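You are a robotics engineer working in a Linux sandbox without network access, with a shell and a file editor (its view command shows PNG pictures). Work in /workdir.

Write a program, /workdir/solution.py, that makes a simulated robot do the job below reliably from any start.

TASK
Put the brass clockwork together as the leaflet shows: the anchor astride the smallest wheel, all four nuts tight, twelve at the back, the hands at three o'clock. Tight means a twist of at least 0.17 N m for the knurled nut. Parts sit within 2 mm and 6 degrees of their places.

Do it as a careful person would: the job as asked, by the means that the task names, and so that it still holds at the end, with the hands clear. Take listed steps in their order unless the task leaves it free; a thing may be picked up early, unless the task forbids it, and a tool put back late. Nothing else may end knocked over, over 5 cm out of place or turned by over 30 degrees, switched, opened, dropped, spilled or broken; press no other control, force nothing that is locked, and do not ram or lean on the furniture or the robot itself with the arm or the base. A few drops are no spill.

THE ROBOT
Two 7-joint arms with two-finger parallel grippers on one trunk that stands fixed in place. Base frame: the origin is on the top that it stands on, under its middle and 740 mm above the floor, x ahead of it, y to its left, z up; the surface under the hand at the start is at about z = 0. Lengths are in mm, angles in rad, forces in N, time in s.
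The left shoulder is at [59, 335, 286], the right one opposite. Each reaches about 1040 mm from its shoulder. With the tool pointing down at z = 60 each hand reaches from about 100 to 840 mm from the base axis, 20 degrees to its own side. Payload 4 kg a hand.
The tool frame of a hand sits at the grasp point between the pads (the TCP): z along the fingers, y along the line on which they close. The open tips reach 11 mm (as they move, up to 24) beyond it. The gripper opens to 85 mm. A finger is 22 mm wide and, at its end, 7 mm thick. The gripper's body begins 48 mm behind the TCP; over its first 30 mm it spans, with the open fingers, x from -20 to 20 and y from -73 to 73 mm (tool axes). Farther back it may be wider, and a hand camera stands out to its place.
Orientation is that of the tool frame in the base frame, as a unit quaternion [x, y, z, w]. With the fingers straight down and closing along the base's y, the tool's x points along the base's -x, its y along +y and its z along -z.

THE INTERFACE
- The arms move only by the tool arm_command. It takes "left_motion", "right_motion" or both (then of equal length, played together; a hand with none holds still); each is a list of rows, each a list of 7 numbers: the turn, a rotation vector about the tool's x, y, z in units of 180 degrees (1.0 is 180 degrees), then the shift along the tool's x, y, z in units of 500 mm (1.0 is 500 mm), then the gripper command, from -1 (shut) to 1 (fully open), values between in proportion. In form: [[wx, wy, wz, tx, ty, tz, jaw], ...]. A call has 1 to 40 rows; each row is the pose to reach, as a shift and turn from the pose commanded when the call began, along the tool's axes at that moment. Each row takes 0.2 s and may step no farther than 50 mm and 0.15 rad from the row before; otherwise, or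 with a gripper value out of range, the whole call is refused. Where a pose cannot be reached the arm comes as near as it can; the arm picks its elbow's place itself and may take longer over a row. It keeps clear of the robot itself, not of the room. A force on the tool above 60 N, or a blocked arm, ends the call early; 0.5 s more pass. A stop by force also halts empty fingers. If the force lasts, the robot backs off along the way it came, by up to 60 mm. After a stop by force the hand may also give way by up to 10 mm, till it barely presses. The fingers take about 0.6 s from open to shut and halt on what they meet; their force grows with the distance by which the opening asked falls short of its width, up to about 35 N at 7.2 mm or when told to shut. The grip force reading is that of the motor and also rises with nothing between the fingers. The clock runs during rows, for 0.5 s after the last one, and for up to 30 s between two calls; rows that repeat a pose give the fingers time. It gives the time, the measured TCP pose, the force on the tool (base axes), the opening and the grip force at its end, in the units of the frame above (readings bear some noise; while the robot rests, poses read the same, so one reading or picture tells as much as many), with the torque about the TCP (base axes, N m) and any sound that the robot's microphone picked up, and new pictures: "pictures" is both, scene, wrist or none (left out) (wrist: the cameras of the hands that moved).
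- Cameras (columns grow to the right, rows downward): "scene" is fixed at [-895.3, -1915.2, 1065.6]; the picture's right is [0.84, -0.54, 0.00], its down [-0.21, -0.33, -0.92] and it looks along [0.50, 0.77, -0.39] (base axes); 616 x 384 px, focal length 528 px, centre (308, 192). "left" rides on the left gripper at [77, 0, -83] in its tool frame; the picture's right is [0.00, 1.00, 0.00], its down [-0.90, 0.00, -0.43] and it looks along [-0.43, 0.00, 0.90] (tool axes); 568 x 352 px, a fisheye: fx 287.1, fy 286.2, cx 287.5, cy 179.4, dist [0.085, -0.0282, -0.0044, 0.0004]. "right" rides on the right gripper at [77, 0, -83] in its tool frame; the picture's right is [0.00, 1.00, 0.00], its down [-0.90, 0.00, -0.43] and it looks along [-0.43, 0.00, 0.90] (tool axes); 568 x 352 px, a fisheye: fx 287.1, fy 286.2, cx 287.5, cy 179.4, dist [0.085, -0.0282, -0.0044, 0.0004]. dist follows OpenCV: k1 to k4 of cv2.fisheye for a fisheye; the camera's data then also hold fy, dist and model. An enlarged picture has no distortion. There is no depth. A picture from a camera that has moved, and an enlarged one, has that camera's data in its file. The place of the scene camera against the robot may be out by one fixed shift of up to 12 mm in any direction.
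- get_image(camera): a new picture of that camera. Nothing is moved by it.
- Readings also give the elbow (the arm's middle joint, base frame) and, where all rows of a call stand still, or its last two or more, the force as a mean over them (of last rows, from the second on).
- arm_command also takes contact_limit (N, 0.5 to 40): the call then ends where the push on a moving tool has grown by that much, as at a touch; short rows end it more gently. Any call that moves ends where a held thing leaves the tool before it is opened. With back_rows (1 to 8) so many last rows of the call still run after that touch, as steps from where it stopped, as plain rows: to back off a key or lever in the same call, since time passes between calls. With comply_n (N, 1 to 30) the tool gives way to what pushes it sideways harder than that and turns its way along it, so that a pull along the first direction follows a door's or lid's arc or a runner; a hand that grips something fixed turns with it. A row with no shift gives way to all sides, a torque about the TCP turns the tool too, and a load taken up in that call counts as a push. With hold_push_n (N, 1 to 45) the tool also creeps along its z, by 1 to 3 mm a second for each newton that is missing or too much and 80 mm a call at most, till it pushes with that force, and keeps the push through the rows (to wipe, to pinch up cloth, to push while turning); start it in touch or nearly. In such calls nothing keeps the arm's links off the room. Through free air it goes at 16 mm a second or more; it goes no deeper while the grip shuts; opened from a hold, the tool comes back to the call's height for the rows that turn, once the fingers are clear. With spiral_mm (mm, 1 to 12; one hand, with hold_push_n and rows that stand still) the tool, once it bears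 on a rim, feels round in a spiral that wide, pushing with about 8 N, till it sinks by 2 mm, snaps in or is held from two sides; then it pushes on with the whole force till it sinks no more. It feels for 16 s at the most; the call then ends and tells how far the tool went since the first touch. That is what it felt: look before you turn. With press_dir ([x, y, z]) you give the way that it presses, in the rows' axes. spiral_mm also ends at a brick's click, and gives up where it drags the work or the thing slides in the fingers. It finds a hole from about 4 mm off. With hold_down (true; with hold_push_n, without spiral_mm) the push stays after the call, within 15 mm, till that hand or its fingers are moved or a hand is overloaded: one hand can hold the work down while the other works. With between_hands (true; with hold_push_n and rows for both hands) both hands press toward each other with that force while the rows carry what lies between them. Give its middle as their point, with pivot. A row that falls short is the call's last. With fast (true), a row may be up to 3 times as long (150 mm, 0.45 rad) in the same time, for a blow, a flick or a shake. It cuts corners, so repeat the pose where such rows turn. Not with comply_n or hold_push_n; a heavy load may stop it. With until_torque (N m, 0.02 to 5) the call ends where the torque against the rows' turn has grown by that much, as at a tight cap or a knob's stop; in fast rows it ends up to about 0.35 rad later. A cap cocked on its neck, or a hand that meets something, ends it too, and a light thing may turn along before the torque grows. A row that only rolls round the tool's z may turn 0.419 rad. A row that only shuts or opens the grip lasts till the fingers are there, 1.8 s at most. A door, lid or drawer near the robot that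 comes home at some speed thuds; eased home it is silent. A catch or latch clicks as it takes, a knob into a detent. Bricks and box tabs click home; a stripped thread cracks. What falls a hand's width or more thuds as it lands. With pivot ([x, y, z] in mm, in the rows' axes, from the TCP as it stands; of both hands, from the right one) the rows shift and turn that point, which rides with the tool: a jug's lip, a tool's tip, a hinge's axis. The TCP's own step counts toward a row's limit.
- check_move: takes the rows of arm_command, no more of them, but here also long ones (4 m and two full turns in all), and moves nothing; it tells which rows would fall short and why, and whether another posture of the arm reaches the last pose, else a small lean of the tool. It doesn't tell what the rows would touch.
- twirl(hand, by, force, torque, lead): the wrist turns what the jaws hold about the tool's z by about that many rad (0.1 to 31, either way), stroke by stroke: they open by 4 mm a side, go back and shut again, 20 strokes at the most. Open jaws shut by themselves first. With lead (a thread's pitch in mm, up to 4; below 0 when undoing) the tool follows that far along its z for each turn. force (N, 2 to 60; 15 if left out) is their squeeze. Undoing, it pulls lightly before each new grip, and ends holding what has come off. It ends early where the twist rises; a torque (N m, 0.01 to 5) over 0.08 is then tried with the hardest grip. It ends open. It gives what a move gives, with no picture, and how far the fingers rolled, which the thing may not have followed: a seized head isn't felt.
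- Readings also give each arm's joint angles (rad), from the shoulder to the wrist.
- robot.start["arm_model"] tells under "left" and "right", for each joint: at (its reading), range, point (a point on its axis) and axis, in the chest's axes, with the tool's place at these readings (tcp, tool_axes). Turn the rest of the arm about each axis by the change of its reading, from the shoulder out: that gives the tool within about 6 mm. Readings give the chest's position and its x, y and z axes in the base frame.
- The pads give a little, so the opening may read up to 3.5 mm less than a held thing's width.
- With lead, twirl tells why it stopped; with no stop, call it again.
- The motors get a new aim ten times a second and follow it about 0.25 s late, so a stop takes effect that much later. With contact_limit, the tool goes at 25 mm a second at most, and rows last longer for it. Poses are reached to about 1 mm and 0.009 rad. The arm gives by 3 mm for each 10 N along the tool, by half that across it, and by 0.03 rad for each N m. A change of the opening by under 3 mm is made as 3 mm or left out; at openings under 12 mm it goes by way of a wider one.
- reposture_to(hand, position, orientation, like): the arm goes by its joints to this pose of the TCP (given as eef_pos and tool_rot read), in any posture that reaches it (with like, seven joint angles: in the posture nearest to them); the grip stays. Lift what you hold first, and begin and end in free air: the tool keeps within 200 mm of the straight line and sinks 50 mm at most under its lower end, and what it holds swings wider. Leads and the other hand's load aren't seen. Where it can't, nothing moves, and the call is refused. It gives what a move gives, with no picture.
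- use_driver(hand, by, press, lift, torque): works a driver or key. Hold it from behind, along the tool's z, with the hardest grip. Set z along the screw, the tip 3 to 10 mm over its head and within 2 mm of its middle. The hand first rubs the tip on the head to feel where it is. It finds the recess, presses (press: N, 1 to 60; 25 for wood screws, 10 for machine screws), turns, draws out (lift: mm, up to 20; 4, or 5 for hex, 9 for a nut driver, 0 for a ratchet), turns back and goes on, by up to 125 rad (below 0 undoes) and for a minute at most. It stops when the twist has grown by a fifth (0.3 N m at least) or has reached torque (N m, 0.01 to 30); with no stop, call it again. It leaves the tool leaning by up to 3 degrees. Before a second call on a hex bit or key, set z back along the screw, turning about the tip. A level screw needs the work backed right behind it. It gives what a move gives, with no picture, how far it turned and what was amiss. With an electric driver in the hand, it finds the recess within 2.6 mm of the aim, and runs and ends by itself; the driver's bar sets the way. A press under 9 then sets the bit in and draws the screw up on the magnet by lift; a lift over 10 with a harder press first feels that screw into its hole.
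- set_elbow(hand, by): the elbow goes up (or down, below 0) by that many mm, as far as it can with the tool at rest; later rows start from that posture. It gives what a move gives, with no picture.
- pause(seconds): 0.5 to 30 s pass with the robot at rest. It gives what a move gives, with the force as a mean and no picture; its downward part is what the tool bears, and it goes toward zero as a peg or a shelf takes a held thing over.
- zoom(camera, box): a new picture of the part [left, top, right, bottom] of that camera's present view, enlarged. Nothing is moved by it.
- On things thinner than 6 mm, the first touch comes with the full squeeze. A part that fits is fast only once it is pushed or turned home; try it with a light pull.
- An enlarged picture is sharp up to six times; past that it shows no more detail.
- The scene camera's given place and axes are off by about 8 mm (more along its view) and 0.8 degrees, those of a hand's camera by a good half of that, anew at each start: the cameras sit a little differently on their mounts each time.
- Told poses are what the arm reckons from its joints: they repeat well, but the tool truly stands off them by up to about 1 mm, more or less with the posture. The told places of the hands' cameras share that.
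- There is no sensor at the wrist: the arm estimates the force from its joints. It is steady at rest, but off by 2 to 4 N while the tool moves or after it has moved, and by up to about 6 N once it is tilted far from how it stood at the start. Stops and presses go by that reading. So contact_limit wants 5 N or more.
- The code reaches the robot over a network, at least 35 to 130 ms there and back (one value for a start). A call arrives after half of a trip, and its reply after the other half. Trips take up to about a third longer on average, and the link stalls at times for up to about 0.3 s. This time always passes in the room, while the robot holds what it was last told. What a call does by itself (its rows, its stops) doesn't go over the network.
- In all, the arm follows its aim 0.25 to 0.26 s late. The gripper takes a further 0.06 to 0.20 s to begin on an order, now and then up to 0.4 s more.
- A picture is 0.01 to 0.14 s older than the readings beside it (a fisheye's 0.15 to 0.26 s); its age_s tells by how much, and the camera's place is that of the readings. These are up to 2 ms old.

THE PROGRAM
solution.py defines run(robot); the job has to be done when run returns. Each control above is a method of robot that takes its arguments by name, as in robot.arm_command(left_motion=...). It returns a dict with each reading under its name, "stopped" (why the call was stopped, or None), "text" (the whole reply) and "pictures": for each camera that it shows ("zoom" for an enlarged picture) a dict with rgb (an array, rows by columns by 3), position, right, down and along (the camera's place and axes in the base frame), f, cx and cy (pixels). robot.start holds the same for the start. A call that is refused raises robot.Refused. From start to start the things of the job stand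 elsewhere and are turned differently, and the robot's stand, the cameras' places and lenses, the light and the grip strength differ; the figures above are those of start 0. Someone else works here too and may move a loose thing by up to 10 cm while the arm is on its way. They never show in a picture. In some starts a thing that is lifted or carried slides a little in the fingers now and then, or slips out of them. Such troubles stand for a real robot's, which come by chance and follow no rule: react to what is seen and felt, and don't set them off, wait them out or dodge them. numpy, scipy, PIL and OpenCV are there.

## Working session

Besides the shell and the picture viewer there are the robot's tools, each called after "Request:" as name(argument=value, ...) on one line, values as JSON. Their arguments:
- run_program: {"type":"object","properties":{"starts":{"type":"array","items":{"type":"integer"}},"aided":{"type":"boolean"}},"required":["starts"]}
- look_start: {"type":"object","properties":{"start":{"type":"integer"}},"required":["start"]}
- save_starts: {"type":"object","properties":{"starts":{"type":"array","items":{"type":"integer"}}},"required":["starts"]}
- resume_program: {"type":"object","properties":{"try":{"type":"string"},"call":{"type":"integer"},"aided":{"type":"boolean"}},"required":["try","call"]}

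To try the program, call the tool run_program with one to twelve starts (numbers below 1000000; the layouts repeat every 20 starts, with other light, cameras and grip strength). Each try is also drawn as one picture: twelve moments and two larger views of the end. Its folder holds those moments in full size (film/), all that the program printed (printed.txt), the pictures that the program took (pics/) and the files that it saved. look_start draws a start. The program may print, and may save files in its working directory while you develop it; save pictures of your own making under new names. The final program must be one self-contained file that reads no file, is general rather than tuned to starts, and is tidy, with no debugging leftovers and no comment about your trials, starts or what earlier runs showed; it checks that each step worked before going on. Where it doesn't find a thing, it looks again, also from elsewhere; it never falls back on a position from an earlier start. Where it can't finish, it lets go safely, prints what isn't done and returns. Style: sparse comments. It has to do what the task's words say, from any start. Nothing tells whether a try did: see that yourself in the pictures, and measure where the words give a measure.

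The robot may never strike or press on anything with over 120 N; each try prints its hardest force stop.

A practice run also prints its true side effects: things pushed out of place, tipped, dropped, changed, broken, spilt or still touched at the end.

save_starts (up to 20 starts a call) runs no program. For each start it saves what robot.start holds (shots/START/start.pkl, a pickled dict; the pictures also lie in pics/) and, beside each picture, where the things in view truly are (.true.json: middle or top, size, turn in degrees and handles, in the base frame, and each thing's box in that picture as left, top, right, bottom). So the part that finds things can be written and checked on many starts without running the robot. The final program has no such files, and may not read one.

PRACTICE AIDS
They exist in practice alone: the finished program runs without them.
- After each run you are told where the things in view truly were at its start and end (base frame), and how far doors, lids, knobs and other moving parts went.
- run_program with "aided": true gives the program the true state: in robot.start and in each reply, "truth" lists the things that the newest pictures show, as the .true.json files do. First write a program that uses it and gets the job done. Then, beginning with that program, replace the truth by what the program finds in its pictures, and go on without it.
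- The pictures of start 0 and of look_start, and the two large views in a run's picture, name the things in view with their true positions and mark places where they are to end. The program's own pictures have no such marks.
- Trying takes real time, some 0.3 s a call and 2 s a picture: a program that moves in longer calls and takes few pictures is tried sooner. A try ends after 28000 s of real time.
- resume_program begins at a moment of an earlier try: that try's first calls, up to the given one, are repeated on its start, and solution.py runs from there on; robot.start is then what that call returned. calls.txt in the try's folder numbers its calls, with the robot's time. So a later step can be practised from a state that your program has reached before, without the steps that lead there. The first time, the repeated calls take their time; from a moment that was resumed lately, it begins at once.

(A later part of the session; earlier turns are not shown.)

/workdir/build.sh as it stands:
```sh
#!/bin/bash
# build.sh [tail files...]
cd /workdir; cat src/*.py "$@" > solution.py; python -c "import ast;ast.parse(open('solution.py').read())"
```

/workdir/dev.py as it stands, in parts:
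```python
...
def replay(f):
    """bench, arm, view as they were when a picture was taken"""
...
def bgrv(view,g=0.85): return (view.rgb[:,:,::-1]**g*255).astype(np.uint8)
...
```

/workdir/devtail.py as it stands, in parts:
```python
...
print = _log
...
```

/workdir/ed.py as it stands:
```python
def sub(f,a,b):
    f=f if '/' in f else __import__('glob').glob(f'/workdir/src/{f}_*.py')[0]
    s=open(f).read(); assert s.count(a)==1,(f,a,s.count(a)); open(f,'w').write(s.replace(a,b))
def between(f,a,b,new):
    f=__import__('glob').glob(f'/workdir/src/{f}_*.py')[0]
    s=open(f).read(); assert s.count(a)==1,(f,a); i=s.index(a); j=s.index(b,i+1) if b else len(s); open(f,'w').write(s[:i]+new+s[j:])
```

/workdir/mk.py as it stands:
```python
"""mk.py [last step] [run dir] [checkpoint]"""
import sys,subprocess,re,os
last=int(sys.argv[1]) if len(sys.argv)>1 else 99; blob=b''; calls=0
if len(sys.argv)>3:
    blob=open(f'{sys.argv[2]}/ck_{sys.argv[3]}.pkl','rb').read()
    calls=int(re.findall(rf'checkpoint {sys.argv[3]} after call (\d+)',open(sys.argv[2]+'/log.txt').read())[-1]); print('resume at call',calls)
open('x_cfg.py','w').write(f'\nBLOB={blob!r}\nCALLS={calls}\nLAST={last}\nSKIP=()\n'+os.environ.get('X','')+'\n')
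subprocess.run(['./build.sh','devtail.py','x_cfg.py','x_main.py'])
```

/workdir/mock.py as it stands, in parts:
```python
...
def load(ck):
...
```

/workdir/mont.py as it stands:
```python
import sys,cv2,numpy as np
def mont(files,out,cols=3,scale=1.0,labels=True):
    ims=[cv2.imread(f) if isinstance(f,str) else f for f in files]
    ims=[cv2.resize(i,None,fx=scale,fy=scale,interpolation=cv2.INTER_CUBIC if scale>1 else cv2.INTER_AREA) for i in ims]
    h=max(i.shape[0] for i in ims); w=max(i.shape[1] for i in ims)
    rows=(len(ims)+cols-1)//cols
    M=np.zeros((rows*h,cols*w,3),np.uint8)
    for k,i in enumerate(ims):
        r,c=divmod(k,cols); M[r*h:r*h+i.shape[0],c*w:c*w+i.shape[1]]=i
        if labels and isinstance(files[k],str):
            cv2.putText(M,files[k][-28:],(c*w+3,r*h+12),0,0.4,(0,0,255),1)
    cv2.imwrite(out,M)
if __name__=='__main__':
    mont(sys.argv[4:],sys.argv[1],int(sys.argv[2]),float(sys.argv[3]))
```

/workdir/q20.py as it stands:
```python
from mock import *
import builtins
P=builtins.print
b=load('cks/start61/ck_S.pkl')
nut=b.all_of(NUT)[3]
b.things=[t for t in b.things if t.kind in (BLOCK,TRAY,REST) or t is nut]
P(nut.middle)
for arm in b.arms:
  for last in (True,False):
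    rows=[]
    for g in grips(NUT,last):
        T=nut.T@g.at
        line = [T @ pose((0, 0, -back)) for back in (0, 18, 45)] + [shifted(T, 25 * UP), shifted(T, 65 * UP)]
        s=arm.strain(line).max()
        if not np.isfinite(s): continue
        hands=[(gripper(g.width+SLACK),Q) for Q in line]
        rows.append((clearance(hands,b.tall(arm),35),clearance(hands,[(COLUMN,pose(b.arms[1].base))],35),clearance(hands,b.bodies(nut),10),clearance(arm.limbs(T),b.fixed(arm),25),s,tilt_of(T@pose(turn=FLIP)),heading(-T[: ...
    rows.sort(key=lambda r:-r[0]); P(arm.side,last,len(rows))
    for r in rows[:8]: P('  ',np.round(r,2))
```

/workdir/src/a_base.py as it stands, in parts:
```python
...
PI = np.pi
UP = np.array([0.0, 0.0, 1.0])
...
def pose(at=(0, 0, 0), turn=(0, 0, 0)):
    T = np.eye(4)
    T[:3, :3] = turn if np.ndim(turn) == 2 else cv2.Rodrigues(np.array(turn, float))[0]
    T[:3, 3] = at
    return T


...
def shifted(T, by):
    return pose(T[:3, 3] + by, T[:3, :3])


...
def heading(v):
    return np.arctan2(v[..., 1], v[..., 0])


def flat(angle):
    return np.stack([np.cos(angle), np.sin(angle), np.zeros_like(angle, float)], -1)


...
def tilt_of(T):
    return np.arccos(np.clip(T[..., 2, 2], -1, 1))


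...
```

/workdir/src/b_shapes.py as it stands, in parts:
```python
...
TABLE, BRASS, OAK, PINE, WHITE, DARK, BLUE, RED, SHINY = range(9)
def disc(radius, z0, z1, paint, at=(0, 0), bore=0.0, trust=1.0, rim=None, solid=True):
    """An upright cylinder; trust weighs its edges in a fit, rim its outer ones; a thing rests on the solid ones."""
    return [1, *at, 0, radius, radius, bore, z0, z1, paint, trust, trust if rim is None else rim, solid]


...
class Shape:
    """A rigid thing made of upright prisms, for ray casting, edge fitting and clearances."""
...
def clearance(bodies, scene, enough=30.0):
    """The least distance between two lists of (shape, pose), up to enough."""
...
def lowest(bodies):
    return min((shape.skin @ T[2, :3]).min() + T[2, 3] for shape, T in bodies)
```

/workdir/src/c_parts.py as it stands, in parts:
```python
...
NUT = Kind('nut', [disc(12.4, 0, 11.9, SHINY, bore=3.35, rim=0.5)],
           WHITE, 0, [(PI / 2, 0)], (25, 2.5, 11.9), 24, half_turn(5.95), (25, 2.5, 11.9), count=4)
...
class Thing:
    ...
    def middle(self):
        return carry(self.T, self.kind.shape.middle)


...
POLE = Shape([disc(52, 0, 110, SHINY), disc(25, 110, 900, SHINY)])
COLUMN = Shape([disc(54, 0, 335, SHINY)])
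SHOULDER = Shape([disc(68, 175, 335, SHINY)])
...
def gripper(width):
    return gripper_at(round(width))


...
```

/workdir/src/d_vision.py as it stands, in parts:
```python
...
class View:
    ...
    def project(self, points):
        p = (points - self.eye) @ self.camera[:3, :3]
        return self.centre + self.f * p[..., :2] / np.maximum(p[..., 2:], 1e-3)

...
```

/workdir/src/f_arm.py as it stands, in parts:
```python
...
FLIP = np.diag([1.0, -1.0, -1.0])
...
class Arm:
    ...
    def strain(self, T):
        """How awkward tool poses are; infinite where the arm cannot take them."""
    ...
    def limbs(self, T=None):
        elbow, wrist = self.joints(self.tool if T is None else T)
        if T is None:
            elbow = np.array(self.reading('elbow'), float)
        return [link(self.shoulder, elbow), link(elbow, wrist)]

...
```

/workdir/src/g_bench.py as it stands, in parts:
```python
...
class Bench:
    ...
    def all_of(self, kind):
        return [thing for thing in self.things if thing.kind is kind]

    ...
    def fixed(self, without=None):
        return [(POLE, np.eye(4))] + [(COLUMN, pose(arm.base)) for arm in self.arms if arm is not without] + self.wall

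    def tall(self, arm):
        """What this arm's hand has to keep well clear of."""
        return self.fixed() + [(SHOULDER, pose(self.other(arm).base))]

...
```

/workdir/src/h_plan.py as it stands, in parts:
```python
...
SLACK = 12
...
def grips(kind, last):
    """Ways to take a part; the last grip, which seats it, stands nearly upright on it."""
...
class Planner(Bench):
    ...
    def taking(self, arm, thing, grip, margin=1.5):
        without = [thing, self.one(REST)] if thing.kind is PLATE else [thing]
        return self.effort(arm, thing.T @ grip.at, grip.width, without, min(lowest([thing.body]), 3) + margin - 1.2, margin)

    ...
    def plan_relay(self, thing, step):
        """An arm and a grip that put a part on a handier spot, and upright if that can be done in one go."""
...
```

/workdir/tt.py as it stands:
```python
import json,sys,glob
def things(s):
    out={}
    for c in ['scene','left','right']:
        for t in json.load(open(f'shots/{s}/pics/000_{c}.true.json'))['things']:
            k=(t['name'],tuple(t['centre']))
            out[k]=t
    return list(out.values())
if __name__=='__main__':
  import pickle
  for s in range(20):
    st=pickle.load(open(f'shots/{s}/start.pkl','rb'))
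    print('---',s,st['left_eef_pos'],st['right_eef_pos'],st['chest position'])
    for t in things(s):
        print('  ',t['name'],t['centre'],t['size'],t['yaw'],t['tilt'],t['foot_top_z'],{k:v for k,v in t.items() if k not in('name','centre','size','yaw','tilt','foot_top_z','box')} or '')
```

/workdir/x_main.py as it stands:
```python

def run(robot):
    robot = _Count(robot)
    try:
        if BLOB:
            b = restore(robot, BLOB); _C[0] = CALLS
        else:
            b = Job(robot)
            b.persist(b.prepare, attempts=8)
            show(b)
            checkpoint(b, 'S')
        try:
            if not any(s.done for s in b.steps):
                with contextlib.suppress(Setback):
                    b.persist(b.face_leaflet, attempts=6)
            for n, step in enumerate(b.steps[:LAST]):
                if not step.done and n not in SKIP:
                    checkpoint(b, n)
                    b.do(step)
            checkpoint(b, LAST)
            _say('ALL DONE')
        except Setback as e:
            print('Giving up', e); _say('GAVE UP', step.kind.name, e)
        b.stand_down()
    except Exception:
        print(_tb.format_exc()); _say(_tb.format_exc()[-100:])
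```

```bash
cd /workdir; ./lg 024_start61 "checkpoint 10" | head -40; grep -n "nut" runs/024_start61/log.txt | head; python - <<'E'
import glob,pickle,numpy as np,cv2
for f in sorted(glob.glob('/workdir/runs/024_start61/v0*.pkl'))[:30]:
    d=pickle.load(open(f,'rb')); p=d['picture']; print(f[-8:],d['who'],d['side'],np.round(p['position']),np.round(p['along'],2))
E
```

```text
 522.1   673 == checkpoint 10 after call 285
 522.1   675 plan nut: direct 3.2 relay inf
 531.9   682 nut: share 0.80 presence 1.00 tilt 0.000 moved [-0.78  0.13 -2.86 -0.01 -0.   -0.  ]
 534.2   685 nut: share 0.35 presence 0.97 tilt 0.019 moved [  1.25   0.2    4.4   10.72 -15.78  -0.  ]
 544.4   692 Setback: the nut is not where it was
 544.4   693 plan nut: direct 3.4 relay inf
 555.2   702 nut: share 0.80 presence 1.00 tilt 0.000 moved [-0.36  0.45 -2.62 -0.   -0.   -0.  ]
 557.5   705 nut: share 0.25 presence 0.95 tilt 0.008 moved [ 1.22 -0.44  4.37  5.29 -6.02 -0.  ]
 567.6   712 Setback: the nut is not where it was
 570.4   717 nut: share 0.80 presence 1.00 tilt 0.000 moved [-1.05  0.54 -3.37  0.01  0.01  0.  ]
 570.4   721 plan nut: direct inf relay inf
 570.4   721 Setback: no grip on the nut
 576.1   726 nut: share 0.82 presence 0.99 tilt 0.000 moved [-0.45  0.4  -3.24 -0.01 -0.01 -0.  ]
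 576.1   728 plan nut: direct 5.0 relay inf
 586.7   738 nut: share 0.80 presence 0.99 tilt 0.000 moved [ 0.15  0.23  0.42 -0.   -0.   -0.  ]
 589.0   740 nut: share 0.29 presence 0.95 tilt 0.025 moved [  0.06  -1.23   5.4  -21.25 -12.89   0.  ]
 591.3   743 Setback: the nut is not where it was
 601.7   752 nut: share 0.80 presence 1.00 tilt 0.000 moved [-0.52  1.48 -3.69 -0.05 -0.01 -0.  ]
 601.7   755 plan nut: direct inf relay inf
 601.7   755 Setback: no grip on the nut
 610.1   763 nut: share 0.80 presence 1.00 tilt 0.000 moved [ 0.37 -0.09  0.29 -0.    0.    0.  ]
 610.1   766 plan nut: direct 7.0 relay inf
 618.1   774 nut: share 0.81 presence 1.00 tilt 0.000 moved [ 0.01 -0.03  0.72 -0.   -0.    0.  ]
 620.3   776 nut: share 0.34 presence 0.94 tilt 0.012 moved [ -0.15   0.91   4.31 -11.88  -2.65  -0.  ]
 623.8   780 Setback: the nut is not where it was
 630.0   787 nut: share 0.83 presence 0.99 tilt 0.000 moved [-0.5   1.12 -3.48 -0.01  0.01  0.  ]
 630.0   788 plan nut: direct 3.8 relay inf
 634.1   792 nut: share 0.81 presence 0.99 tilt 0.000 moved [ 0.2  -0.41  0.88 -0.   -0.   -0.  ]
 636.4   795 nut: share 0.27 presence 0.95 tilt 0.000 moved [-0.37 -0.01  4.53 -0.    0.   -0.  ]
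 646.6   803 Setback: the nut is not where it was
 659.6   815 nut: share 0.75 presence 1.00 tilt 0.000 moved [-0.27  0.59 -3.94 -0.    0.01  0.  ]
 659.6   818 plan nut: direct inf relay inf
 659.6   818 Setback: no grip on the nut
 671.2   830 nut: share 0.81 presence 0.99 tilt 0.000 moved [-0.85  0.57 -3.08 -0.    0.02 -0.  ]
 671.2   832 plan nut: direct inf relay inf
 671.2   832 Setback: no grip on the nut
 676.8   838 nut: share 0.82 presence 1.00 tilt 0.000 moved [-0.62  1.1  -3.84 -0.04 -0.03  0.  ]
 676.8   839 plan nut: direct inf relay inf
 676.8   839 Setback: no grip on the nut
 684.6   847 nut: share 0.84 presence 1.00 tilt 0.000 moved [ 0.08  0.61 -3.72  0.02 -0.01 -0.  ]
37: 126.9   187   nut           [  57.6 -128.1    5.9] yaw -0 tilt 0 score 0.89
43: 126.9   187   nut           [ 265.6 -233.4    5.9] yaw 0 tilt 0 score 0.69
46: 126.9   187   minute hand   [416.3 271.9   5.1] yaw 9 tilt 0 score 0.76
50: 126.9   187   nut           [ 244.5 -326.     5.9] yaw -0 tilt 0 score 0.89
51: 126.9   187   nut           [ 129.1 -366.8    5.9] yaw -0 tilt 0 score 0.85
260: 522.1   675 plan nut: direct 3.2 relay inf
263: 531.9   682 nut: share 0.80 presence 1.00 tilt 0.000 moved [-0.78  0.13 -2.86 -0.01 -0.   -0.  ]
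265: 534.2   685 nut: share 0.35 presence 0.97 tilt 0.019 moved [  1.25   0.2    4.4   10.72 -15.78  -0.  ]
267: 544.4   692 Setback: the nut is not where it was
268: 544.4   693 plan nut: direct 3.4 relay inf
v001.pkl get_bearings left [397. 265. 349.] [ 0.43  0.   -0.9 ]
v002.pkl get_bearings right [ 356. -159.  378.] [ 0.43  0.   -0.9 ]
v003.pkl get_bearings left [397. 265. 349.] [ 0.43  0.   -0.9 ]
v004.pkl get_bearings right [ 356. -159.  378.] [ 0.43  0.   -0.9 ]
v005.pkl calibrate left [ 188. -138.  323.] [ 0.5   0.34 -0.79]
v006.pkl calibrate left [144.  25. 206.] [ 0.79 -0.18 -0.58]
v007.pkl calibrate left [287. -86. 350.] [-0.06  0.42 -0.9 ]
v008.pkl calibrate left [320. 109. 295.] [-0.38 -0.4  -0.83]
v009.pkl calibrate left [ 313. -142.  330.] [-0.34  0.41 -0.85]
v010.pkl calibrate left [320.  78. 229.] [-0.32 -0.63 -0.71]
v011.pkl calibrate right [  98. -103.  256.] [ 0.79  0.28 -0.55]
v012.pkl calibrate right [316.  15. 254.] [ 0.03 -0.3  -0.95]
v013.pkl calibrate right [144.  10. 322.] [ 0.53 -0.31 -0.79]
v014.pkl calibrate right [306.  10. 256.] [-0.25 -0.35 -0.9 ]
v015.pkl calibrate right [ 305. -216.  287.] [-0.27  0.7  -0.66]
v016.pkl calibrate right [374. -49. 237.] [-0.52  0.32 -0.79]
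v017.pkl survey right [175. 214. 421.] [-0.22 -0.37 -0.9 ]
v018.pkl survey left [522. 101. 422.] [-0.38  0.19 -0.9 ]
v019.pkl survey left [ 140. -294.  422.] [-0.05  0.42 -0.9 ]
v020.pkl survey right [ 527. -184.  422.] [-0.41 -0.13 -0.9 ]
v021.pkl take_stock left [291. 112. 233.] [-0.38  0.18 -0.91]
v022.pkl take_stock left [292. 113. 233.] [-0.38  0.18 -0.91]
v023.pkl approach left [360. 120. 178.] [-0.39  0.19 -0.9 ]
v024.pkl gauge left [258. -20. 244.] [-0.2   0.37 -0.91]
v025.pkl sight_seat left [258. -20. 244.] [-0.2   0.37 -0.91]
v026.pkl sight_seat left [258. -20. 244.] [-0.2   0.37 -0.91]
v027.pkl sits_right left [282. -64. 209.] [-0.2   0.38 -0.9 ]
v028.pkl take_stock left [325. 342. 226.] [-0.42  0.08 -0.9 ]
v029.pkl take_stock left [325. 341. 226.] [-0.42  0.08 -0.9 ]
v030.pkl approach left [388. 363. 171.] [-0.42  0.09 -0.9 ]
```

Request:
look_start(start=61)

```text
time: 0.0
left_eef_pos: [474.2, 265.6, 265.8]
left_tool_rot: [-0.001, 1.0, 0.0, 0.0]
left_wrist_force: [0.0, 0.0, 0.0]
left_moment: [0.0, 0.0, 0.0]
left_grip_width: 85.2
left_finger_force: 0.1
left_joint angles: [-0.161, 0.337, -0.428, 1.62, 0.147, 1.215, 2.845]
left_elbow: [194.0, 357.9, 684.1]
right_eef_pos: [432.0, -158.5, 295.4]
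right_tool_rot: [-0.001, 1.0, 0.0, 0.001]
right_wrist_force: [0.0, 0.0, 0.0]
right_moment: [0.0, 0.0, 0.0]
right_grip_width: 85.2
right_finger_force: 0.1
right_joint angles: [-0.106, 0.342, -0.738, 1.578, 0.237, 1.311, 2.478]
right_elbow: [196.1, -352.1, 684.1]
chest position: [-0.1, -0.1, 285.8]
chest axes: [[1.0, 0.0004, 0.0], [-0.0004, 1.0, 0.0], [0.0, 0.0, 1.0]]
pictures: runs/031_start61/pics/000_scene.png, runs/031_start61/pics/000_right.png, runs/031_start61/pics/000_left.png
```

View /workdir/runs/031_start61/pics/000_scene.png

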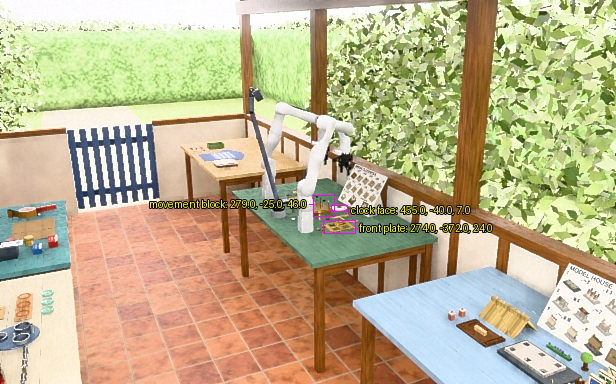

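```bash
cd /workdir; cat w1.py; python w1.py 024_start61 19 20; python - <<'E'
import pickle,numpy as np
d=pickle.load(open('/workdir/shots/1/start.pkl','rb'))
for s in ('left','right'):
    m=d['arm_model'][s]; print(s,{k:np.round(v,2).tolist() for k,v in m.items()})
E
```

```text
from dev import *
import sys
R=sys.argv[1]; ims=[]
for n in sys.argv[2:]:
    b,arm,v=replay(f'runs/{R}/v{int(n):03d}.pkl')
    im=cv2.resize(bgrv(v),(420,420)); cv2.putText(im,f'{n} {v.who}',(4,14),0,0.5,(0,0,255),1); ims.append(im)
mont(ims,'v/a.png',min(4,len(ims)))Traceback (most recent call last):
  File "<stdin>", line 4, in <module>
    return _wrapfunc(a, 'round', decimals=decimals, out=out)
    return _wrapit(obj, method, *args, **kwds)
    result = getattr(arr, method)(*args, **kwds)
numpy._core._exceptions._UFuncOutputCastingError: Cannot cast ufunc 'multiply' output from dtype('float64') to dtype('bool') with casting rule 'same_kind'
```

View /workdir/v/a.png

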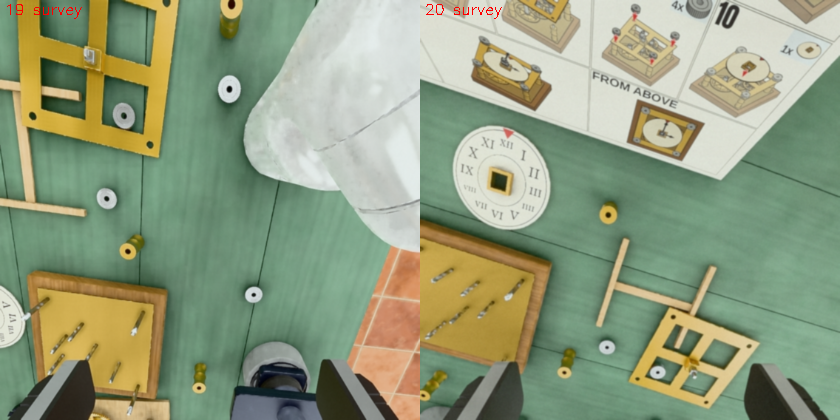

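```bash
cd /workdir; python - <<'E'
import pickle,numpy as np
d=pickle.load(open('/workdir/shots/1/start.pkl','rb'))
print(d['arm_model']['right'])
import json
for t in json.load(open('shots/1/pics/000_scene.true.json')) if isinstance(json.load(open('shots/1/pics/000_scene.true.json')),list) else []: print(t)
E
python tt.py | awk '/^--- /{n=$2} /nut/{print n,$0}' | cut -c1-60 | tr -s ' ' | paste - - - | head -30
```

```text
{'at': [-0.28693, 0.25831, -0.84422, 1.52123, 0.19356, 1.4474, 2.57715], 'range': [[-3.05433, 3.05433], [-2.19911, 2.19911], [-3.05433, 3.05433], [0.03491, 2.53073], [-3.05433, 3.05433], [-2.04204, 2.04204], [-3.05433, 3.05433]], 'point': [[60.0, -330.0, -128.3], [58.5, -335.2, 0.0], [108.2, -356.5, 203.4], [156.6, -366.3, 408.0], [328.2, -250.3, 383.9], [416.9, -193.9, 371.0], [417.0, -193.7, 203.5]], 'axis': [[0.0, 0.0, 1.0], [0.283, 0.9591, 0.0], [-0.2451, 0.0723, -0.9668], [-0.5051, 0.8417, 0.191], [-0.8387, -0.5309, 0.1217], [-0.5349, 0.8449, 0.0], [-0.0012, -0.0007, 1.0]], 'slides': [False, False, False, False, False, False, False], 'tcp': [417.2, -193.6, 61.5], 'tool_axes': [[-1.0, 0.0001, -0.0012], [0.0001, 1.0, 0.0007], [0.0012, 0.0007, -1.0]]}
0 minute hand [520.0, 263.0, 5.0] [14.0, 61.0, 10.0] -69.	0 knurled nut [93.0, -26.0, 6.0] [25.0, 25.0, 12.0] -23.0	0 knurled nut [90.0, -119.0, 6.0] [25.0, 25.0, 12.0] 59.0
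1 minute hand [416.0, 274.0, 5.0] [14.0, 61.0, 10.0] 9.0 	1 knurled nut [265.0, -234.0, 6.0] [25.0, 25.0, 12.0] -17	1 knurled nut [58.0, -129.0, 6.0] [25.0, 25.0, 12.0] 109.
2 minute hand [501.0, 105.0, 5.0] [14.0, 61.0, 10.0] -178	2 knurled nut [221.0, -252.0, 6.0] [25.0, 25.0, 12.0] -68	2 knurled nut [299.0, -293.0, 6.0] [25.0, 25.0, 12.0] 77.
3 minute hand [490.0, 221.0, 5.0] [14.0, 61.0, 10.0] -77.	3 knurled nut [348.0, -129.0, 6.0] [25.0, 25.0, 12.0] 99.	3 knurled nut [287.0, -160.0, 6.0] [25.0, 25.0, 12.0] 139
4 minute hand [573.0, 291.0, 5.0] [14.0, 61.0, 10.0] -81.	4 knurled nut [215.0, -199.0, 6.0] [25.0, 25.0, 12.0] 51.	4 knurled nut [306.0, -140.0, 6.0] [25.0, 25.0, 12.0] -10
5 minute hand [533.0, 223.0, 5.0] [14.0, 61.0, 10.0] 177.	5 knurled nut [135.0, -76.0, 6.0] [25.0, 25.0, 12.0] 61.0	5 knurled nut [160.0, -177.0, 6.0] [25.0, 25.0, 12.0] 38.
6 minute hand [863.0, -125.0, 5.0] [14.0, 61.0, 10.0] -11	6 knurled nut [479.0, 12.0, 6.0] [25.0, 25.0, 12.0] 177.0	6 knurled nut [383.0, 125.0, 6.0] [25.0, 25.0, 12.0] 177.
7 minute hand [447.0, 338.0, 5.0] [14.0, 61.0, 10.0] -47.	7 knurled nut [307.0, 13.0, 6.0] [25.0, 25.0, 12.0] -83.0	7 knurled nut [238.0, -55.0, 6.0] [25.0, 25.0, 12.0] -105
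8 minute hand [513.0, 228.0, 5.0] [14.0, 61.0, 10.0] 58.0	8 knurled nut [200.0, -174.0, 6.0] [25.0, 25.0, 12.0] 101	8 knurled nut [255.0, -158.0, 6.0] [25.0, 25.0, 12.0] -95
9 minute hand [780.0, -171.0, 5.0] [14.0, 61.0, 10.0] -55	9 knurled nut [362.0, 117.0, 6.0] [25.0, 25.0, 12.0] 49.0	9 knurled nut [406.0, 216.0, 6.0] [25.0, 25.0, 12.0] -87.
10 minute hand [469.0, 294.0, 5.0] [14.0, 61.0, 10.0] 51.	10 knurled nut [171.0, -124.0, 6.0] [25.0, 25.0, 12.0] -8	10 knurled nut [263.0, -129.0, 6.0] [25.0, 25.0, 12.0] -1
11 minute hand [533.0, 205.0, 5.0] [14.0, 61.0, 10.0] 96.	11 knurled nut [257.0, -142.0, 6.0] [25.0, 25.0, 12.0] 14	11 knurled nut [194.0, -148.0, 6.0] [25.0, 25.0, 12.0] -9
12 minute hand [814.0, -135.0, 5.0] [14.0, 61.0, 10.0] -1	12 knurled nut [342.0, 73.0, 6.0] [25.0, 25.0, 12.0] 14.0	12 knurled nut [349.0, 154.0, 6.0] [25.0, 25.0, 12.0] -61
13 minute hand [509.0, 374.0, 5.0] [14.0, 61.0, 10.0] -11	13 knurled nut [171.0, -59.0, 6.0] [25.0, 25.0, 12.0] -10	13 knurled nut [329.0, -73.0, 6.0] [25.0, 25.0, 12.0] -8.
14 minute hand [466.0, 195.0, 5.0] [14.0, 61.0, 10.0] -78	14 knurled nut [275.0, -154.0, 6.0] [25.0, 25.0, 12.0] 12	14 knurled nut [301.0, -259.0, 6.0] [25.0, 25.0, 12.0] -1
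15 minute hand [488.0, 144.0, 5.0] [14.0, 61.0, 10.0] 179	15 knurled nut [134.0, -105.0, 6.0] [25.0, 25.0, 12.0] 77	15 knurled nut [6.0, -182.0, 6.0] [25.0, 25.0, 12.0] -23.
16 minute hand [469.0, -80.0, 5.0] [14.0, 61.0, 10.0] -85	16 knurled nut [401.0, -423.0, 6.0] [25.0, 25.0, 12.0] -5	16 knurled nut [278.0, -457.0, 6.0] [25.0, 25.0, 12.0] -1
17 minute hand [760.0, -186.0, 5.0] [14.0, 61.0, 10.0] -1	17 knurled nut [533.0, 236.0, 6.0] [25.0, 25.0, 12.0] 72.	17 knurled nut [430.0, 207.0, 6.0] [25.0, 25.0, 12.0] -13
18 minute hand [721.0, -44.0, 5.0] [14.0, 61.0, 10.0] -40	18 knurled nut [396.0, 107.0, 6.0] [25.0, 25.0, 12.0] -10	18 knurled nut [395.0, 174.0, 6.0] [25.0, 25.0, 12.0] -16
19 minute hand [499.0, 312.0, 5.0] [14.0, 61.0, 10.0] 95.	19 knurled nut [166.0, 40.0, 6.0] [25.0, 25.0, 12.0] -89.	19 knurled nut [308.0, -77.0, 6.0] [25.0, 25.0, 12.0] 82.
```

```bash
cd /workdir; sed -i 's/        if not np.isfinite(s): continue/        if not np.isfinite(s) or lowest([(gripper(g.width),T)])<0.3: continue/' q20.py; python q20.py; cat > q21.py <<'E'
from dev import *
import builtins
P=builtins.print
b,arm,v=replay('runs/024_start61/v019.pkl')
im=bgrv(v).copy(); s=2; im=cv2.resize(im,None,fx=s,fy=s)
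for r,z,c in ((46,0,(0,0,255)),(54,0,(255,0,0)),(46,60,(0,0,255)),(46,156,(0,0,255)),(46,286,(0,0,255))):
    uv=v.project(b.arms[1].base+r*flat(np.linspace(0,2*PI,60))+z*UP)
    for u in uv: cv2.circle(im,tuple(int(x) for x in (u+0.5)*s),1,c,-1)
h,w=im.shape[:2]; cv2.imwrite('v/a.png',im[:h*2//3,w//3:])
E
python q21.py
```

```text
[ 129.15 -366.78    5.93]
left True 59
   [-2.53 -2.53 10.    5.5   2.4   0.15 -0.   -0.    1.88]
   [-3.55 -3.55 10.   25.    2.27  0.3   0.26  0.26  1.28]
   [-8.19 -8.19 10.    6.01  2.47  0.15  0.26  0.26  1.88]
   [-14.58 -14.58  10.    25.     2.18   0.3    0.52   0.52   1.28]
   [-21.58 -21.58  10.   -34.05   1.89   0.    -1.02  -1.05   2.48]
   [-21.58 -21.58  10.   -34.05   2.38   0.    -1.02  -0.     2.48]
   [-21.8  -21.8   10.   -34.05   2.17   0.    -1.02  -0.26   2.48]
   [-21.8  -21.8   10.   -34.05   1.83   0.    -1.02  -1.31   2.48]
left False 161
   [ 1.12  1.12 10.   25.    4.02  1.35  0.52 -2.62  1.28]
   [ 0.24  0.24 10.   25.    2.3   0.9   0.26  0.26  0.99]
   [ 0.24  0.24 10.   25.    3.32  0.9   0.26 -2.88  1.28]
   [ 0.15  0.15 10.   25.    2.14  0.75  0.26  0.26  1.28]
   [ 0.05  0.05 10.   25.    2.08  0.6   0.26  0.26  1.28]
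   [-0.07 -0.07 10.   25.    2.14  0.45  0.26  0.26  1.28]
   [-0.91 -0.91 10.   25.    4.02  1.35  0.52 -2.62  1.28]
   [-0.94 -0.94 10.   25.    3.6   1.2   0.52 -2.62  1.28]
right True 0
right False 61
   [15.82 15.82 10.   25.    0.    0.9  -0.53 -0.53  0.99]
   [15.72 15.72 10.   25.    0.    0.75 -0.53 -0.53  1.28]
   [15.61 15.61 10.   25.    0.38  0.6  -0.53 -0.53  1.28]
   [12.12 12.12 10.   25.    0.    0.9  -0.26 -0.26  0.99]
   [12.02 12.02 10.   25.    0.    0.75 -0.26 -0.26  1.28]
   [11.93 11.93 10.   25.    0.    0.9  -0.53 -0.53  0.99]
   [11.91 11.91 10.   25.    0.43  0.6  -0.26 -0.26  1.28]
   [11.83 11.83 10.   25.    0.    0.75 -0.53 -0.53  1.28]
```

View /workdir/v/a.png

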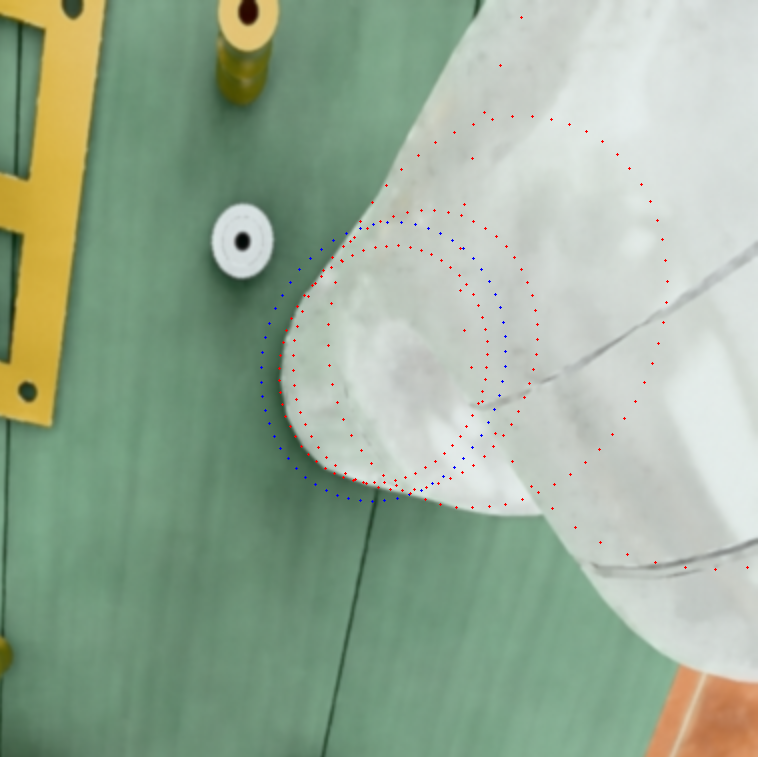

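```bash
cd /workdir; python - <<'E'
from ed import *
sub('c',"COLUMN = Shape([disc(54, 0, 335, SHINY)])","COLUMN = Shape([disc(46, 0, 60, SHINY), disc(54, 60, 335, SHINY)])")
E
./build.sh; V=1 timeout 500 python mock.py cks/start61/ck_S.pkl | sed -n '1p;/== 13/,$p' | head -30; (nohup ./mk_all > /tmp/all.txt 2>&1 &) ; sleep 500; cat /tmp/all.txt; head -1 /tmp/m_start*.txt | grep '##' | wc -l; head -5 dev.py
```

```text
## cks/start61/ck_S.pkl FAILED nut cpu 39 sim 430 relays 1
    == 13 == 13
    == 13 plan nut: direct inf relay inf
    == 13 Setback: no grip on the nut
    == 13 plan nut: direct inf relay inf
    == 13 Setback: no grip on the nut
    == 13 plan nut: direct inf relay inf
    == 13 Setback: no grip on the nut
    == 13 plan nut: direct inf relay inf
    == 13 Setback: no grip on the nut
    == 13 plan nut: direct inf relay inf
    == 13 Setback: no grip on the nut
    == 13 plan nut: direct inf relay inf
    == 13 Setback: no grip on the nut
    == 13 plan nut: direct inf relay inf
    == 13 Setback: no grip on the nut
    == 13 plan nut: direct inf relay inf
    == 13 Setback: no grip on the nut
33
import glob,pickle,os,sys,time
for _f in sorted(glob.glob('/workdir/src/*.py')):
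    exec(compile(open(_f).read(),_f,'exec'),globals())
np.set_printoptions(precision=2,suppress=True,linewidth=200)
from mont import mont
```

```bash
cd /workdir; python q20.py | tail -9; cat >> q20.py <<'E'
arm=b.arms[1]
for g in grips(NUT,False):
    T=nut.T@g.at
    if np.isfinite(arm.strain(T)) and lowest([(gripper(g.width),T)])>0.3 and abs(heading(-T[:3,2])+0.53)<0.1:
        P(round(float(tilt_of(T@pose(turn=FLIP))),2),lowest([(gripper(g.width),T)]),b.taking(arm,nut,g),lowest([nut.body]), clearance(arm.limbs(T), b.fixed(arm), 25))
E
python q20.py | tail -12
```

```text
right False 61
   [15.82 15.82 10.   25.    0.    0.9  -0.53 -0.53  0.99]
   [15.72 15.72 10.   25.    0.    0.75 -0.53 -0.53  1.28]
   [15.61 15.61 10.   25.    0.38  0.6  -0.53 -0.53  1.28]
   [12.12 12.12 10.   25.    0.    0.9  -0.26 -0.26  0.99]
   [12.02 12.02 10.   25.    0.    0.75 -0.26 -0.26  1.28]
   [11.93 11.93 10.   25.    0.    0.9  -0.53 -0.53  0.99]
   [11.91 11.91 10.   25.    0.43  0.6  -0.26 -0.26  1.28]
   [11.83 11.83 10.   25.    0.    0.75 -0.53 -0.53  1.28]
   [15.61 15.61 10.   25.    0.38  0.6  -0.53 -0.53  1.28]
   [12.12 12.12 10.   25.    0.    0.9  -0.26 -0.26  0.99]
   [12.02 12.02 10.   25.    0.    0.75 -0.26 -0.26  1.28]
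   [11.93 11.93 10.   25.    0.    0.9  -0.53 -0.53  0.99]
   [11.91 11.91 10.   25.    0.43  0.6  -0.26 -0.26  1.28]
   [11.83 11.83 10.   25.    0.    0.75 -0.53 -0.53  1.28]
0.6 1.2827018905134935 inf -0.017247863968804993 25
0.6 1.2827501904963228 inf -0.017247863968804993 25
0.75 1.2827267677627319 inf -0.017247863968804993 25
0.75 1.2827750677455612 inf -0.017247863968804993 25
0.9 0.9935018174073846 inf -0.017247863968804993 25
0.9 0.9935501173902175 inf -0.017247863968804993 25
```

```bash
cd /workdir; pkill -f mk_all; pkill xargs; pkill -f mock.py; python - <<'E'
from ed import *
sub('c',"disc(46, 0, 60, SHINY), disc(54, 60, 335, SHINY)","disc(47, 0, 150, SHINY), disc(54, 150, 335, SHINY)")
E
./build.sh; V=1 timeout 500 python mock.py cks/start61/ck_S.pkl | sed -n '1p;/== 13/,$p' | head -30; grep -h '##' /tmp/m_start*.txt | cut -c1-80; ls -la /tmp/m_start*.txt | awk '{print $8}' | tr '\n' ' '
```

```text
## cks/start61/ck_S.pkl done cpu 25 sim 548 relays 2
    == 13 == 13
    == 13 plan nut: direct inf relay 7.3
    == 13 grip: right last False lean 0.75 tool 0.75
    == 13 gripped 24 0.1 [0.0, 0.0, 0.0] [-0.  0.  0. -0. -0. -0.]
    == 13 plan nut: direct 2.3 relay inf
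    == 13 grip: right last True lean 0.00 tool 0.00
    == 13 gripped 24 0.1 [0.0, 0.0, 0.0] [ 0.  0.  0. -0. -0.  0.]
    == 13 confirm [ 0.  0.  0. -0.  0. -0.]
    == 13 twirl 16 torque asked for [ 0.  0.  0. -0. -0. -0.] [ 1.01  0.29 -0.    2.3   0.    0.54  0.01] []
    == 14 == 14
    == 14 plan dial: direct 2.5 relay inf
    == 14 grip: left last True lean 0.00 tool 0.00
    == 14 gripped 26 0.0 [0.0, 0.0, 0.0] [-0.  0.  0.  0. -0. -0.]
    == 14 confirm [ 0.  0.  0.  0. -0.  0.]
    == 15 == 15
    == 15 plan hour hand: direct 3.1 relay inf
    == 15 grip: left last True lean 0.00 tool 0.00
    == 15 gripped 17 0.0 [0.0, 0.0, 0.0] [ 0. -0. -0. -0. -0. -0.]
    == 15 confirm [0. 0. 0. 0. 0. 0.]
    == 16 == 16
    == 16 plan minute hand: direct 2.7 relay inf
    == 16 grip: left last True lean 0.00 tool 0.00
    == 16 gripped 13 0.0 [0.0, 0.0, 0.0] [ 0. -0. -0. -0. -0. -0.]
    == 16 confirm [0. 0. 0. 0. 0. 0.]
## cks/start102/ck_S.pkl done cpu 37 sim 626 relays 1
## cks/start103/ck_S.pkl done cpu 26 sim 545 relays 2
## cks/start105/ck_S.pkl done cpu 22 sim 573 relays 1
## cks/start106/ck_S.pkl FAILED nut cpu 31 sim 400 relays 1
## cks/start107/ck_S.pkl done cpu 32 sim 634 relays 2
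## cks/start108/ck_S.pkl done cpu 37 sim 652 relays 3
## cks/start110/ck_S.pkl done cpu 22 sim 567 relays 1
## cks/start113/ck_S.pkl done cpu 19 sim 526 relays 1
## cks/start114/ck_S.pkl done cpu 50 sim 660 relays 3
## cks/start115/ck_S.pkl done cpu 50 sim 705 relays 5
## cks/start116/ck_S.pkl done cpu 26 sim 550 relays 0
## cks/start117/ck_S.pkl done cpu 18 sim 499 relays 1
## cks/start60/ck_S.pkl done cpu 31 sim 556 relays 2
## cks/start61/ck_S.pkl FAILED nut cpu 44 sim 430 relays 1
## cks/start62/ck_S.pkl done cpu 40 sim 620 relays 1
## cks/start63/ck_S.pkl done cpu 27 sim 545 relays 2
## cks/start64/ck_S.pkl done cpu 18 sim 503 relays 0
## cks/start65/ck_S.pkl done cpu 23 sim 573 relays 1
## cks/start66/ck_S.pkl done cpu 24 sim 548 relays 3
## cks/start67/ck_S.pkl done cpu 34 sim 601 relays 1
## cks/start68/ck_S.pkl done cpu 40 sim 656 relays 3
## cks/start69/ck_S.pkl done cpu 22 sim 569 relays 3
## cks/start70/ck_S.pkl done cpu 20 sim 517 relays 0
## cks/start71/ck_S.pkl done cpu 43 sim 670 relays 3
## cks/start73/ck_S.pkl done cpu 21 sim 534 relays 1
## cks/start74/ck_S.pkl done cpu 50 sim 648 relays 3
## cks/start75/ck_S.pkl done cpu 47 sim 696 relays 5
## cks/start76/ck_S.pkl done cpu 23 sim 552 relays 0
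## cks/start77/ck_S.pkl FAILED escape wheel cpu 26 sim 109 relays 0
## cks/start78/ck_S.pkl done cpu 19 sim 517 relays 2
## cks/start79/ck_S.pkl done cpu 20 sim 555 relays 1
## cks/start87/ck_S.pkl done cpu 34 sim 634 relays 2
## cks/start91/ck_S.pkl done cpu 45 sim 675 relays 3
## cks/start92/ck_S.pkl done cpu 31 sim 535 relays 2
## cks/start96/ck_S.pkl TIMEOUT
16:29 16:29 16:29 16:29 16:30 16:30 16:30 16:30 16:31 16:31 16:31 16:32 16:32 16:32 16:33 16:33 16:33 16:33 16:33 16:34 16:34 16:34 16:34 16:35 16:35 16:36 16:36 16:36 09:31 16:36 16:36 16:37 16:37 16:37 13:32 
```

```bash
cd /workdir; V=1 timeout 500 python mock.py cks/start106/ck_S.pkl | sed -n '1p;/== 10/,$p' | uniq | head -36; cat > q22.py <<'E'
from mock import *
import builtins
P=builtins.print
b=load('cks/start106/ck_S.pkl')
for t in b.things: P(t.kind.name,t.middle.round(),round(float(tilt_of(t.T)),2),round(float(heading(t.T[:3,0])),2))
E
python q22.py; ./sb 027_start106
```

```text
## cks/start106/ck_S.pkl FAILED nut cpu 29 sim 400 relays 1
    == 10 == 10
    == 10 plan nut: direct 2.3 relay inf
    == 10 grip: left last True lean 0.00 tool 0.00
    == 10 gripped 24 0.1 [0.0, 0.0, 0.0] [-0.  0.  0.  0. -0.  0.]
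    == 10 confirm [ 0.  0.  0.  0.  0. -0.]
    == 10 twirl 16 torque asked for [ 0. -0.  0.  0.  0. -0.] [ 0.49  0.59 -0.    1.73  0.    0.82  0.06] []
    == 11 == 11
    == 11 plan nut: direct 2.3 relay inf
    == 11 grip: left last True lean 0.00 tool 0.00
    == 11 gripped 24 0.1 [0.0, 0.0, 0.0] [-0. -0. -0.  0.  0. -0.]
    == 11 confirm [ 0.  0.  0.  0. -0.  0.]
    == 11 twirl 16 torque asked for [ 0. -0.  0. -0.  0. -0.] [ 0.39  0.83 -0.    1.24 -0.    1.08  0.16] []
    == 12 == 12
    == 12 plan nut: direct 2.8 relay inf
    == 12 grip: left last True lean 0.00 tool 0.00
    == 12 gripped 24 0.1 [0.0, 0.0, 0.0] [ 0. -0.  0. -0. -0.  0.]
    == 12 confirm [ 0.  0.  0. -0.  0.  0.]
    == 12 twirl 16 torque asked for [ 0.  0.  0. -0.  0.  0.] [ 0.16  0.76 -0.    1.39 -0.    1.    0.13] []
    == 13 == 13
    == 13 plan nut: direct inf relay inf
    == 13 Setback: no grip on the nut
    == 13 plan nut: direct inf relay inf
    == 13 Setback: no grip on the nut
    == 13 plan nut: direct inf relay inf
    == 13 Setback: no grip on the nut
    == 13 plan nut: direct inf relay inf
    == 13 Setback: no grip on the nut
    == 13 plan nut: direct inf relay inf
    == 13 Setback: no grip on the nut
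    == 13 plan nut: direct inf relay inf
    == 13 Setback: no grip on the nut
    == 13 plan nut: direct inf relay inf
    == 13 Setback: no grip on the nut
    == 13 plan nut: direct inf relay inf
    == 13 Setback: no grip on the nut
block [538. 177.  47.] 0.0 -0.04
pillar [ 246. -184.   25.] 0.0 -0.0
nut [311. 225.   6.] 0.0 -0.0
front plate [339. -48.  26.] 0.01 0.05
pillar [215.  26.  25.] 0.0 0.0
nut [379. 125.   6.] 0.0 0.0
pillar [161.  -2.  25.] 0.0 0.0
tray [798.  34.  14.] 0.0 1.57
anchor [793. 196.  25.] 0.0 2.97
great wheel [720. -41.  34.] 0.01 0.3
third wheel [714.  64.  33.] 0.01 0.86
centre wheel [863. -41.  33.] 0.03 0.85
escape wheel [713. 227.  24.] 0.01 -0.06
dial [ 561. -145.    7.] 0.0 -0.05
nut [477.  13.   6.] 0.0 -0.0
pillar [540.  25.  26.] 0.0 -0.0
nut [ 346. -241.   13.] 1.56 1.25
hour hand [ 690. -151.    5.] 0.0 -2.51
minute hand [ 862. -125.    5.] 0.0 -2.0
## 027_start106 1745.1  3188 
 [] Viewpoint given up: no free way for the left arm
```

```bash
cd /workdir; ./lg 027_start106 "checkpoint 13" | head -14; cat >> q22.py <<'E'
nut=[t for t in b.all_of(NUT) if tilt_of(t.T)>1][0]; step=b.steps[13]
P(lowest([nut.body]))
from collections import Counter
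for arm in b.arms:
    c=Counter()
    for g in grips(NUT,False):
        T=nut.T@g.at
        if not np.isfinite(arm.strain(T)): c['reach']+=1
        elif lowest([(gripper(g.width),T)])<0.3: c['low']+=1
        elif not np.isfinite(b.taking(arm,nut,g)): c['take']+=1
        else: c['ok',round(float(tilt_of(g.held@pose(turn=FLIP))),2)]+=1
    P(arm.side,c)
P(b.plan_relay(nut,step)[0])
E
python q22.py | tail -4
```

```text
1268.1  2371 == checkpoint 13 after call 409
1268.1  2372 plan nut: direct 2.9 relay inf
1276.6  2378 nut: share 0.76 presence 1.00 tilt 0.000 moved [ 0.63  0.26  2.69  0.01 -0.01 -0.  ]
1278.9  2380 nut: share 0.80 presence 1.00 tilt 0.000 moved [ 0.38  0.29  1.04 -0.   -0.    0.  ]
1278.9  2380 grip: left last True lean 0.00 tool 0.00
1284.2  2384 gripped 24.4 32.2 [1.0, -1.7, 0.2] [ 0.05 -0.23  0.2   0.    0.01 -0.  ]
1288.1  2390 nut in hand: share 0.73 0.73 moved [-0.22  0.    0.01 -0.    0.   -0.  ]
1288.1  2391 block: share 0.75 moved [0.8  0.63 0.04 0.   0.   0.64]
1288.1  2391 guide: share 0.61 moved [ 0.1   0.04  0.    0.    0.   -0.24]
1296.0  2410 lowered True [ 0.7  -0.14  8.76  0.01  0.   -0.  ] [0.9, -2.2, 1.5]
1298.9  2414 nut: share 0.79 presence 1.00 tilt 0.000 moved [ 0.7  -0.41  1.84  0.    0.   -0.  ]
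1298.9  2414 confirm [ 0.7  -0.41  1.84 -0.   -0.   -0.  ]
1300.6  2416 nut: share 0.79 presence 0.99 tilt 0.000 moved [ 0.32 -0.02  1.64  0.    0.   -0.  ]
1363.8  2551 twirl 16.005 None [ 1.46  0.32 -1.52  0.    0.02  2.84] [-0.436, 0.752, -0.997, 1.852, 0.75, 0.97, 2.836] ['fingers rolled: 16.005', 'strokes: 6']
0.1709873870693457
left Counter({'reach': 3070, 'low': 716, 'take': 102})
right Counter({'reach': 2336, 'low': 1462, 'take': 90})
inf
```

```bash
cd /workdir; cat >> q22.py <<'E'
arm=b.arms[0]; n=0
for g in grips(NUT,False):
    T=nut.T@g.at
    if np.isfinite(arm.strain(T)) and lowest([(gripper(g.width),T)])>0.3:
        line = [T @ pose((0, 0, -back)) for back in (0, 18, 45)] + [shifted(T, 25 * UP), shifted(T, 65 * UP)]
        hands=[(gripper(g.width+SLACK),Q) for Q in line]
        n+=1
        if n%9==0: P(np.round([tilt_of(g.held@pose(turn=FLIP)),tilt_of(T@pose(turn=FLIP)),lowest([(gripper(g.width),T)]),arm.strain(line).max(),clearance(hands,b.tall(arm),35)],2),[(t.kind.name) for t in b.things if t is not nut and clearance(hands,[t.body],10)<1.5])
E
python q22.py | tail -11
```

```text
[ 1.2   0.36  5.34  1.89 -5.53] []
[  1.35   0.33   3.2    2.42 -10.3 ] []
[ 1.5   0.06  5.35  0.92 -8.87] []
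[  1.65   0.09   8.08   1.01 -13.22] []
[  1.8    0.24   8.08   1.66 -16.5 ] []
[  1.35   0.23   7.93   4.38 -25.04] []
[  1.5    0.08   1.43   3.51 -18.6 ] []
[  1.65   0.07   8.2    0.95 -14.2 ] []
[  1.8    0.22   1.7    2.48 -14.07] []
[ 1.95  0.37  8.2   1.95 -4.73] []
[ 1.95  0.37  5.2   1.19 -5.9 ] []
```

```bash
cd /workdir; X="TIME_LIMIT=3500" python mk.py; wc solution.py; df -h /workdir | tail -1; du -sh runs
```

```text
  2281  14103 114755 solution.py
/dev/vda        252G  8.4G   73G  11% /
6.9G	runs
```

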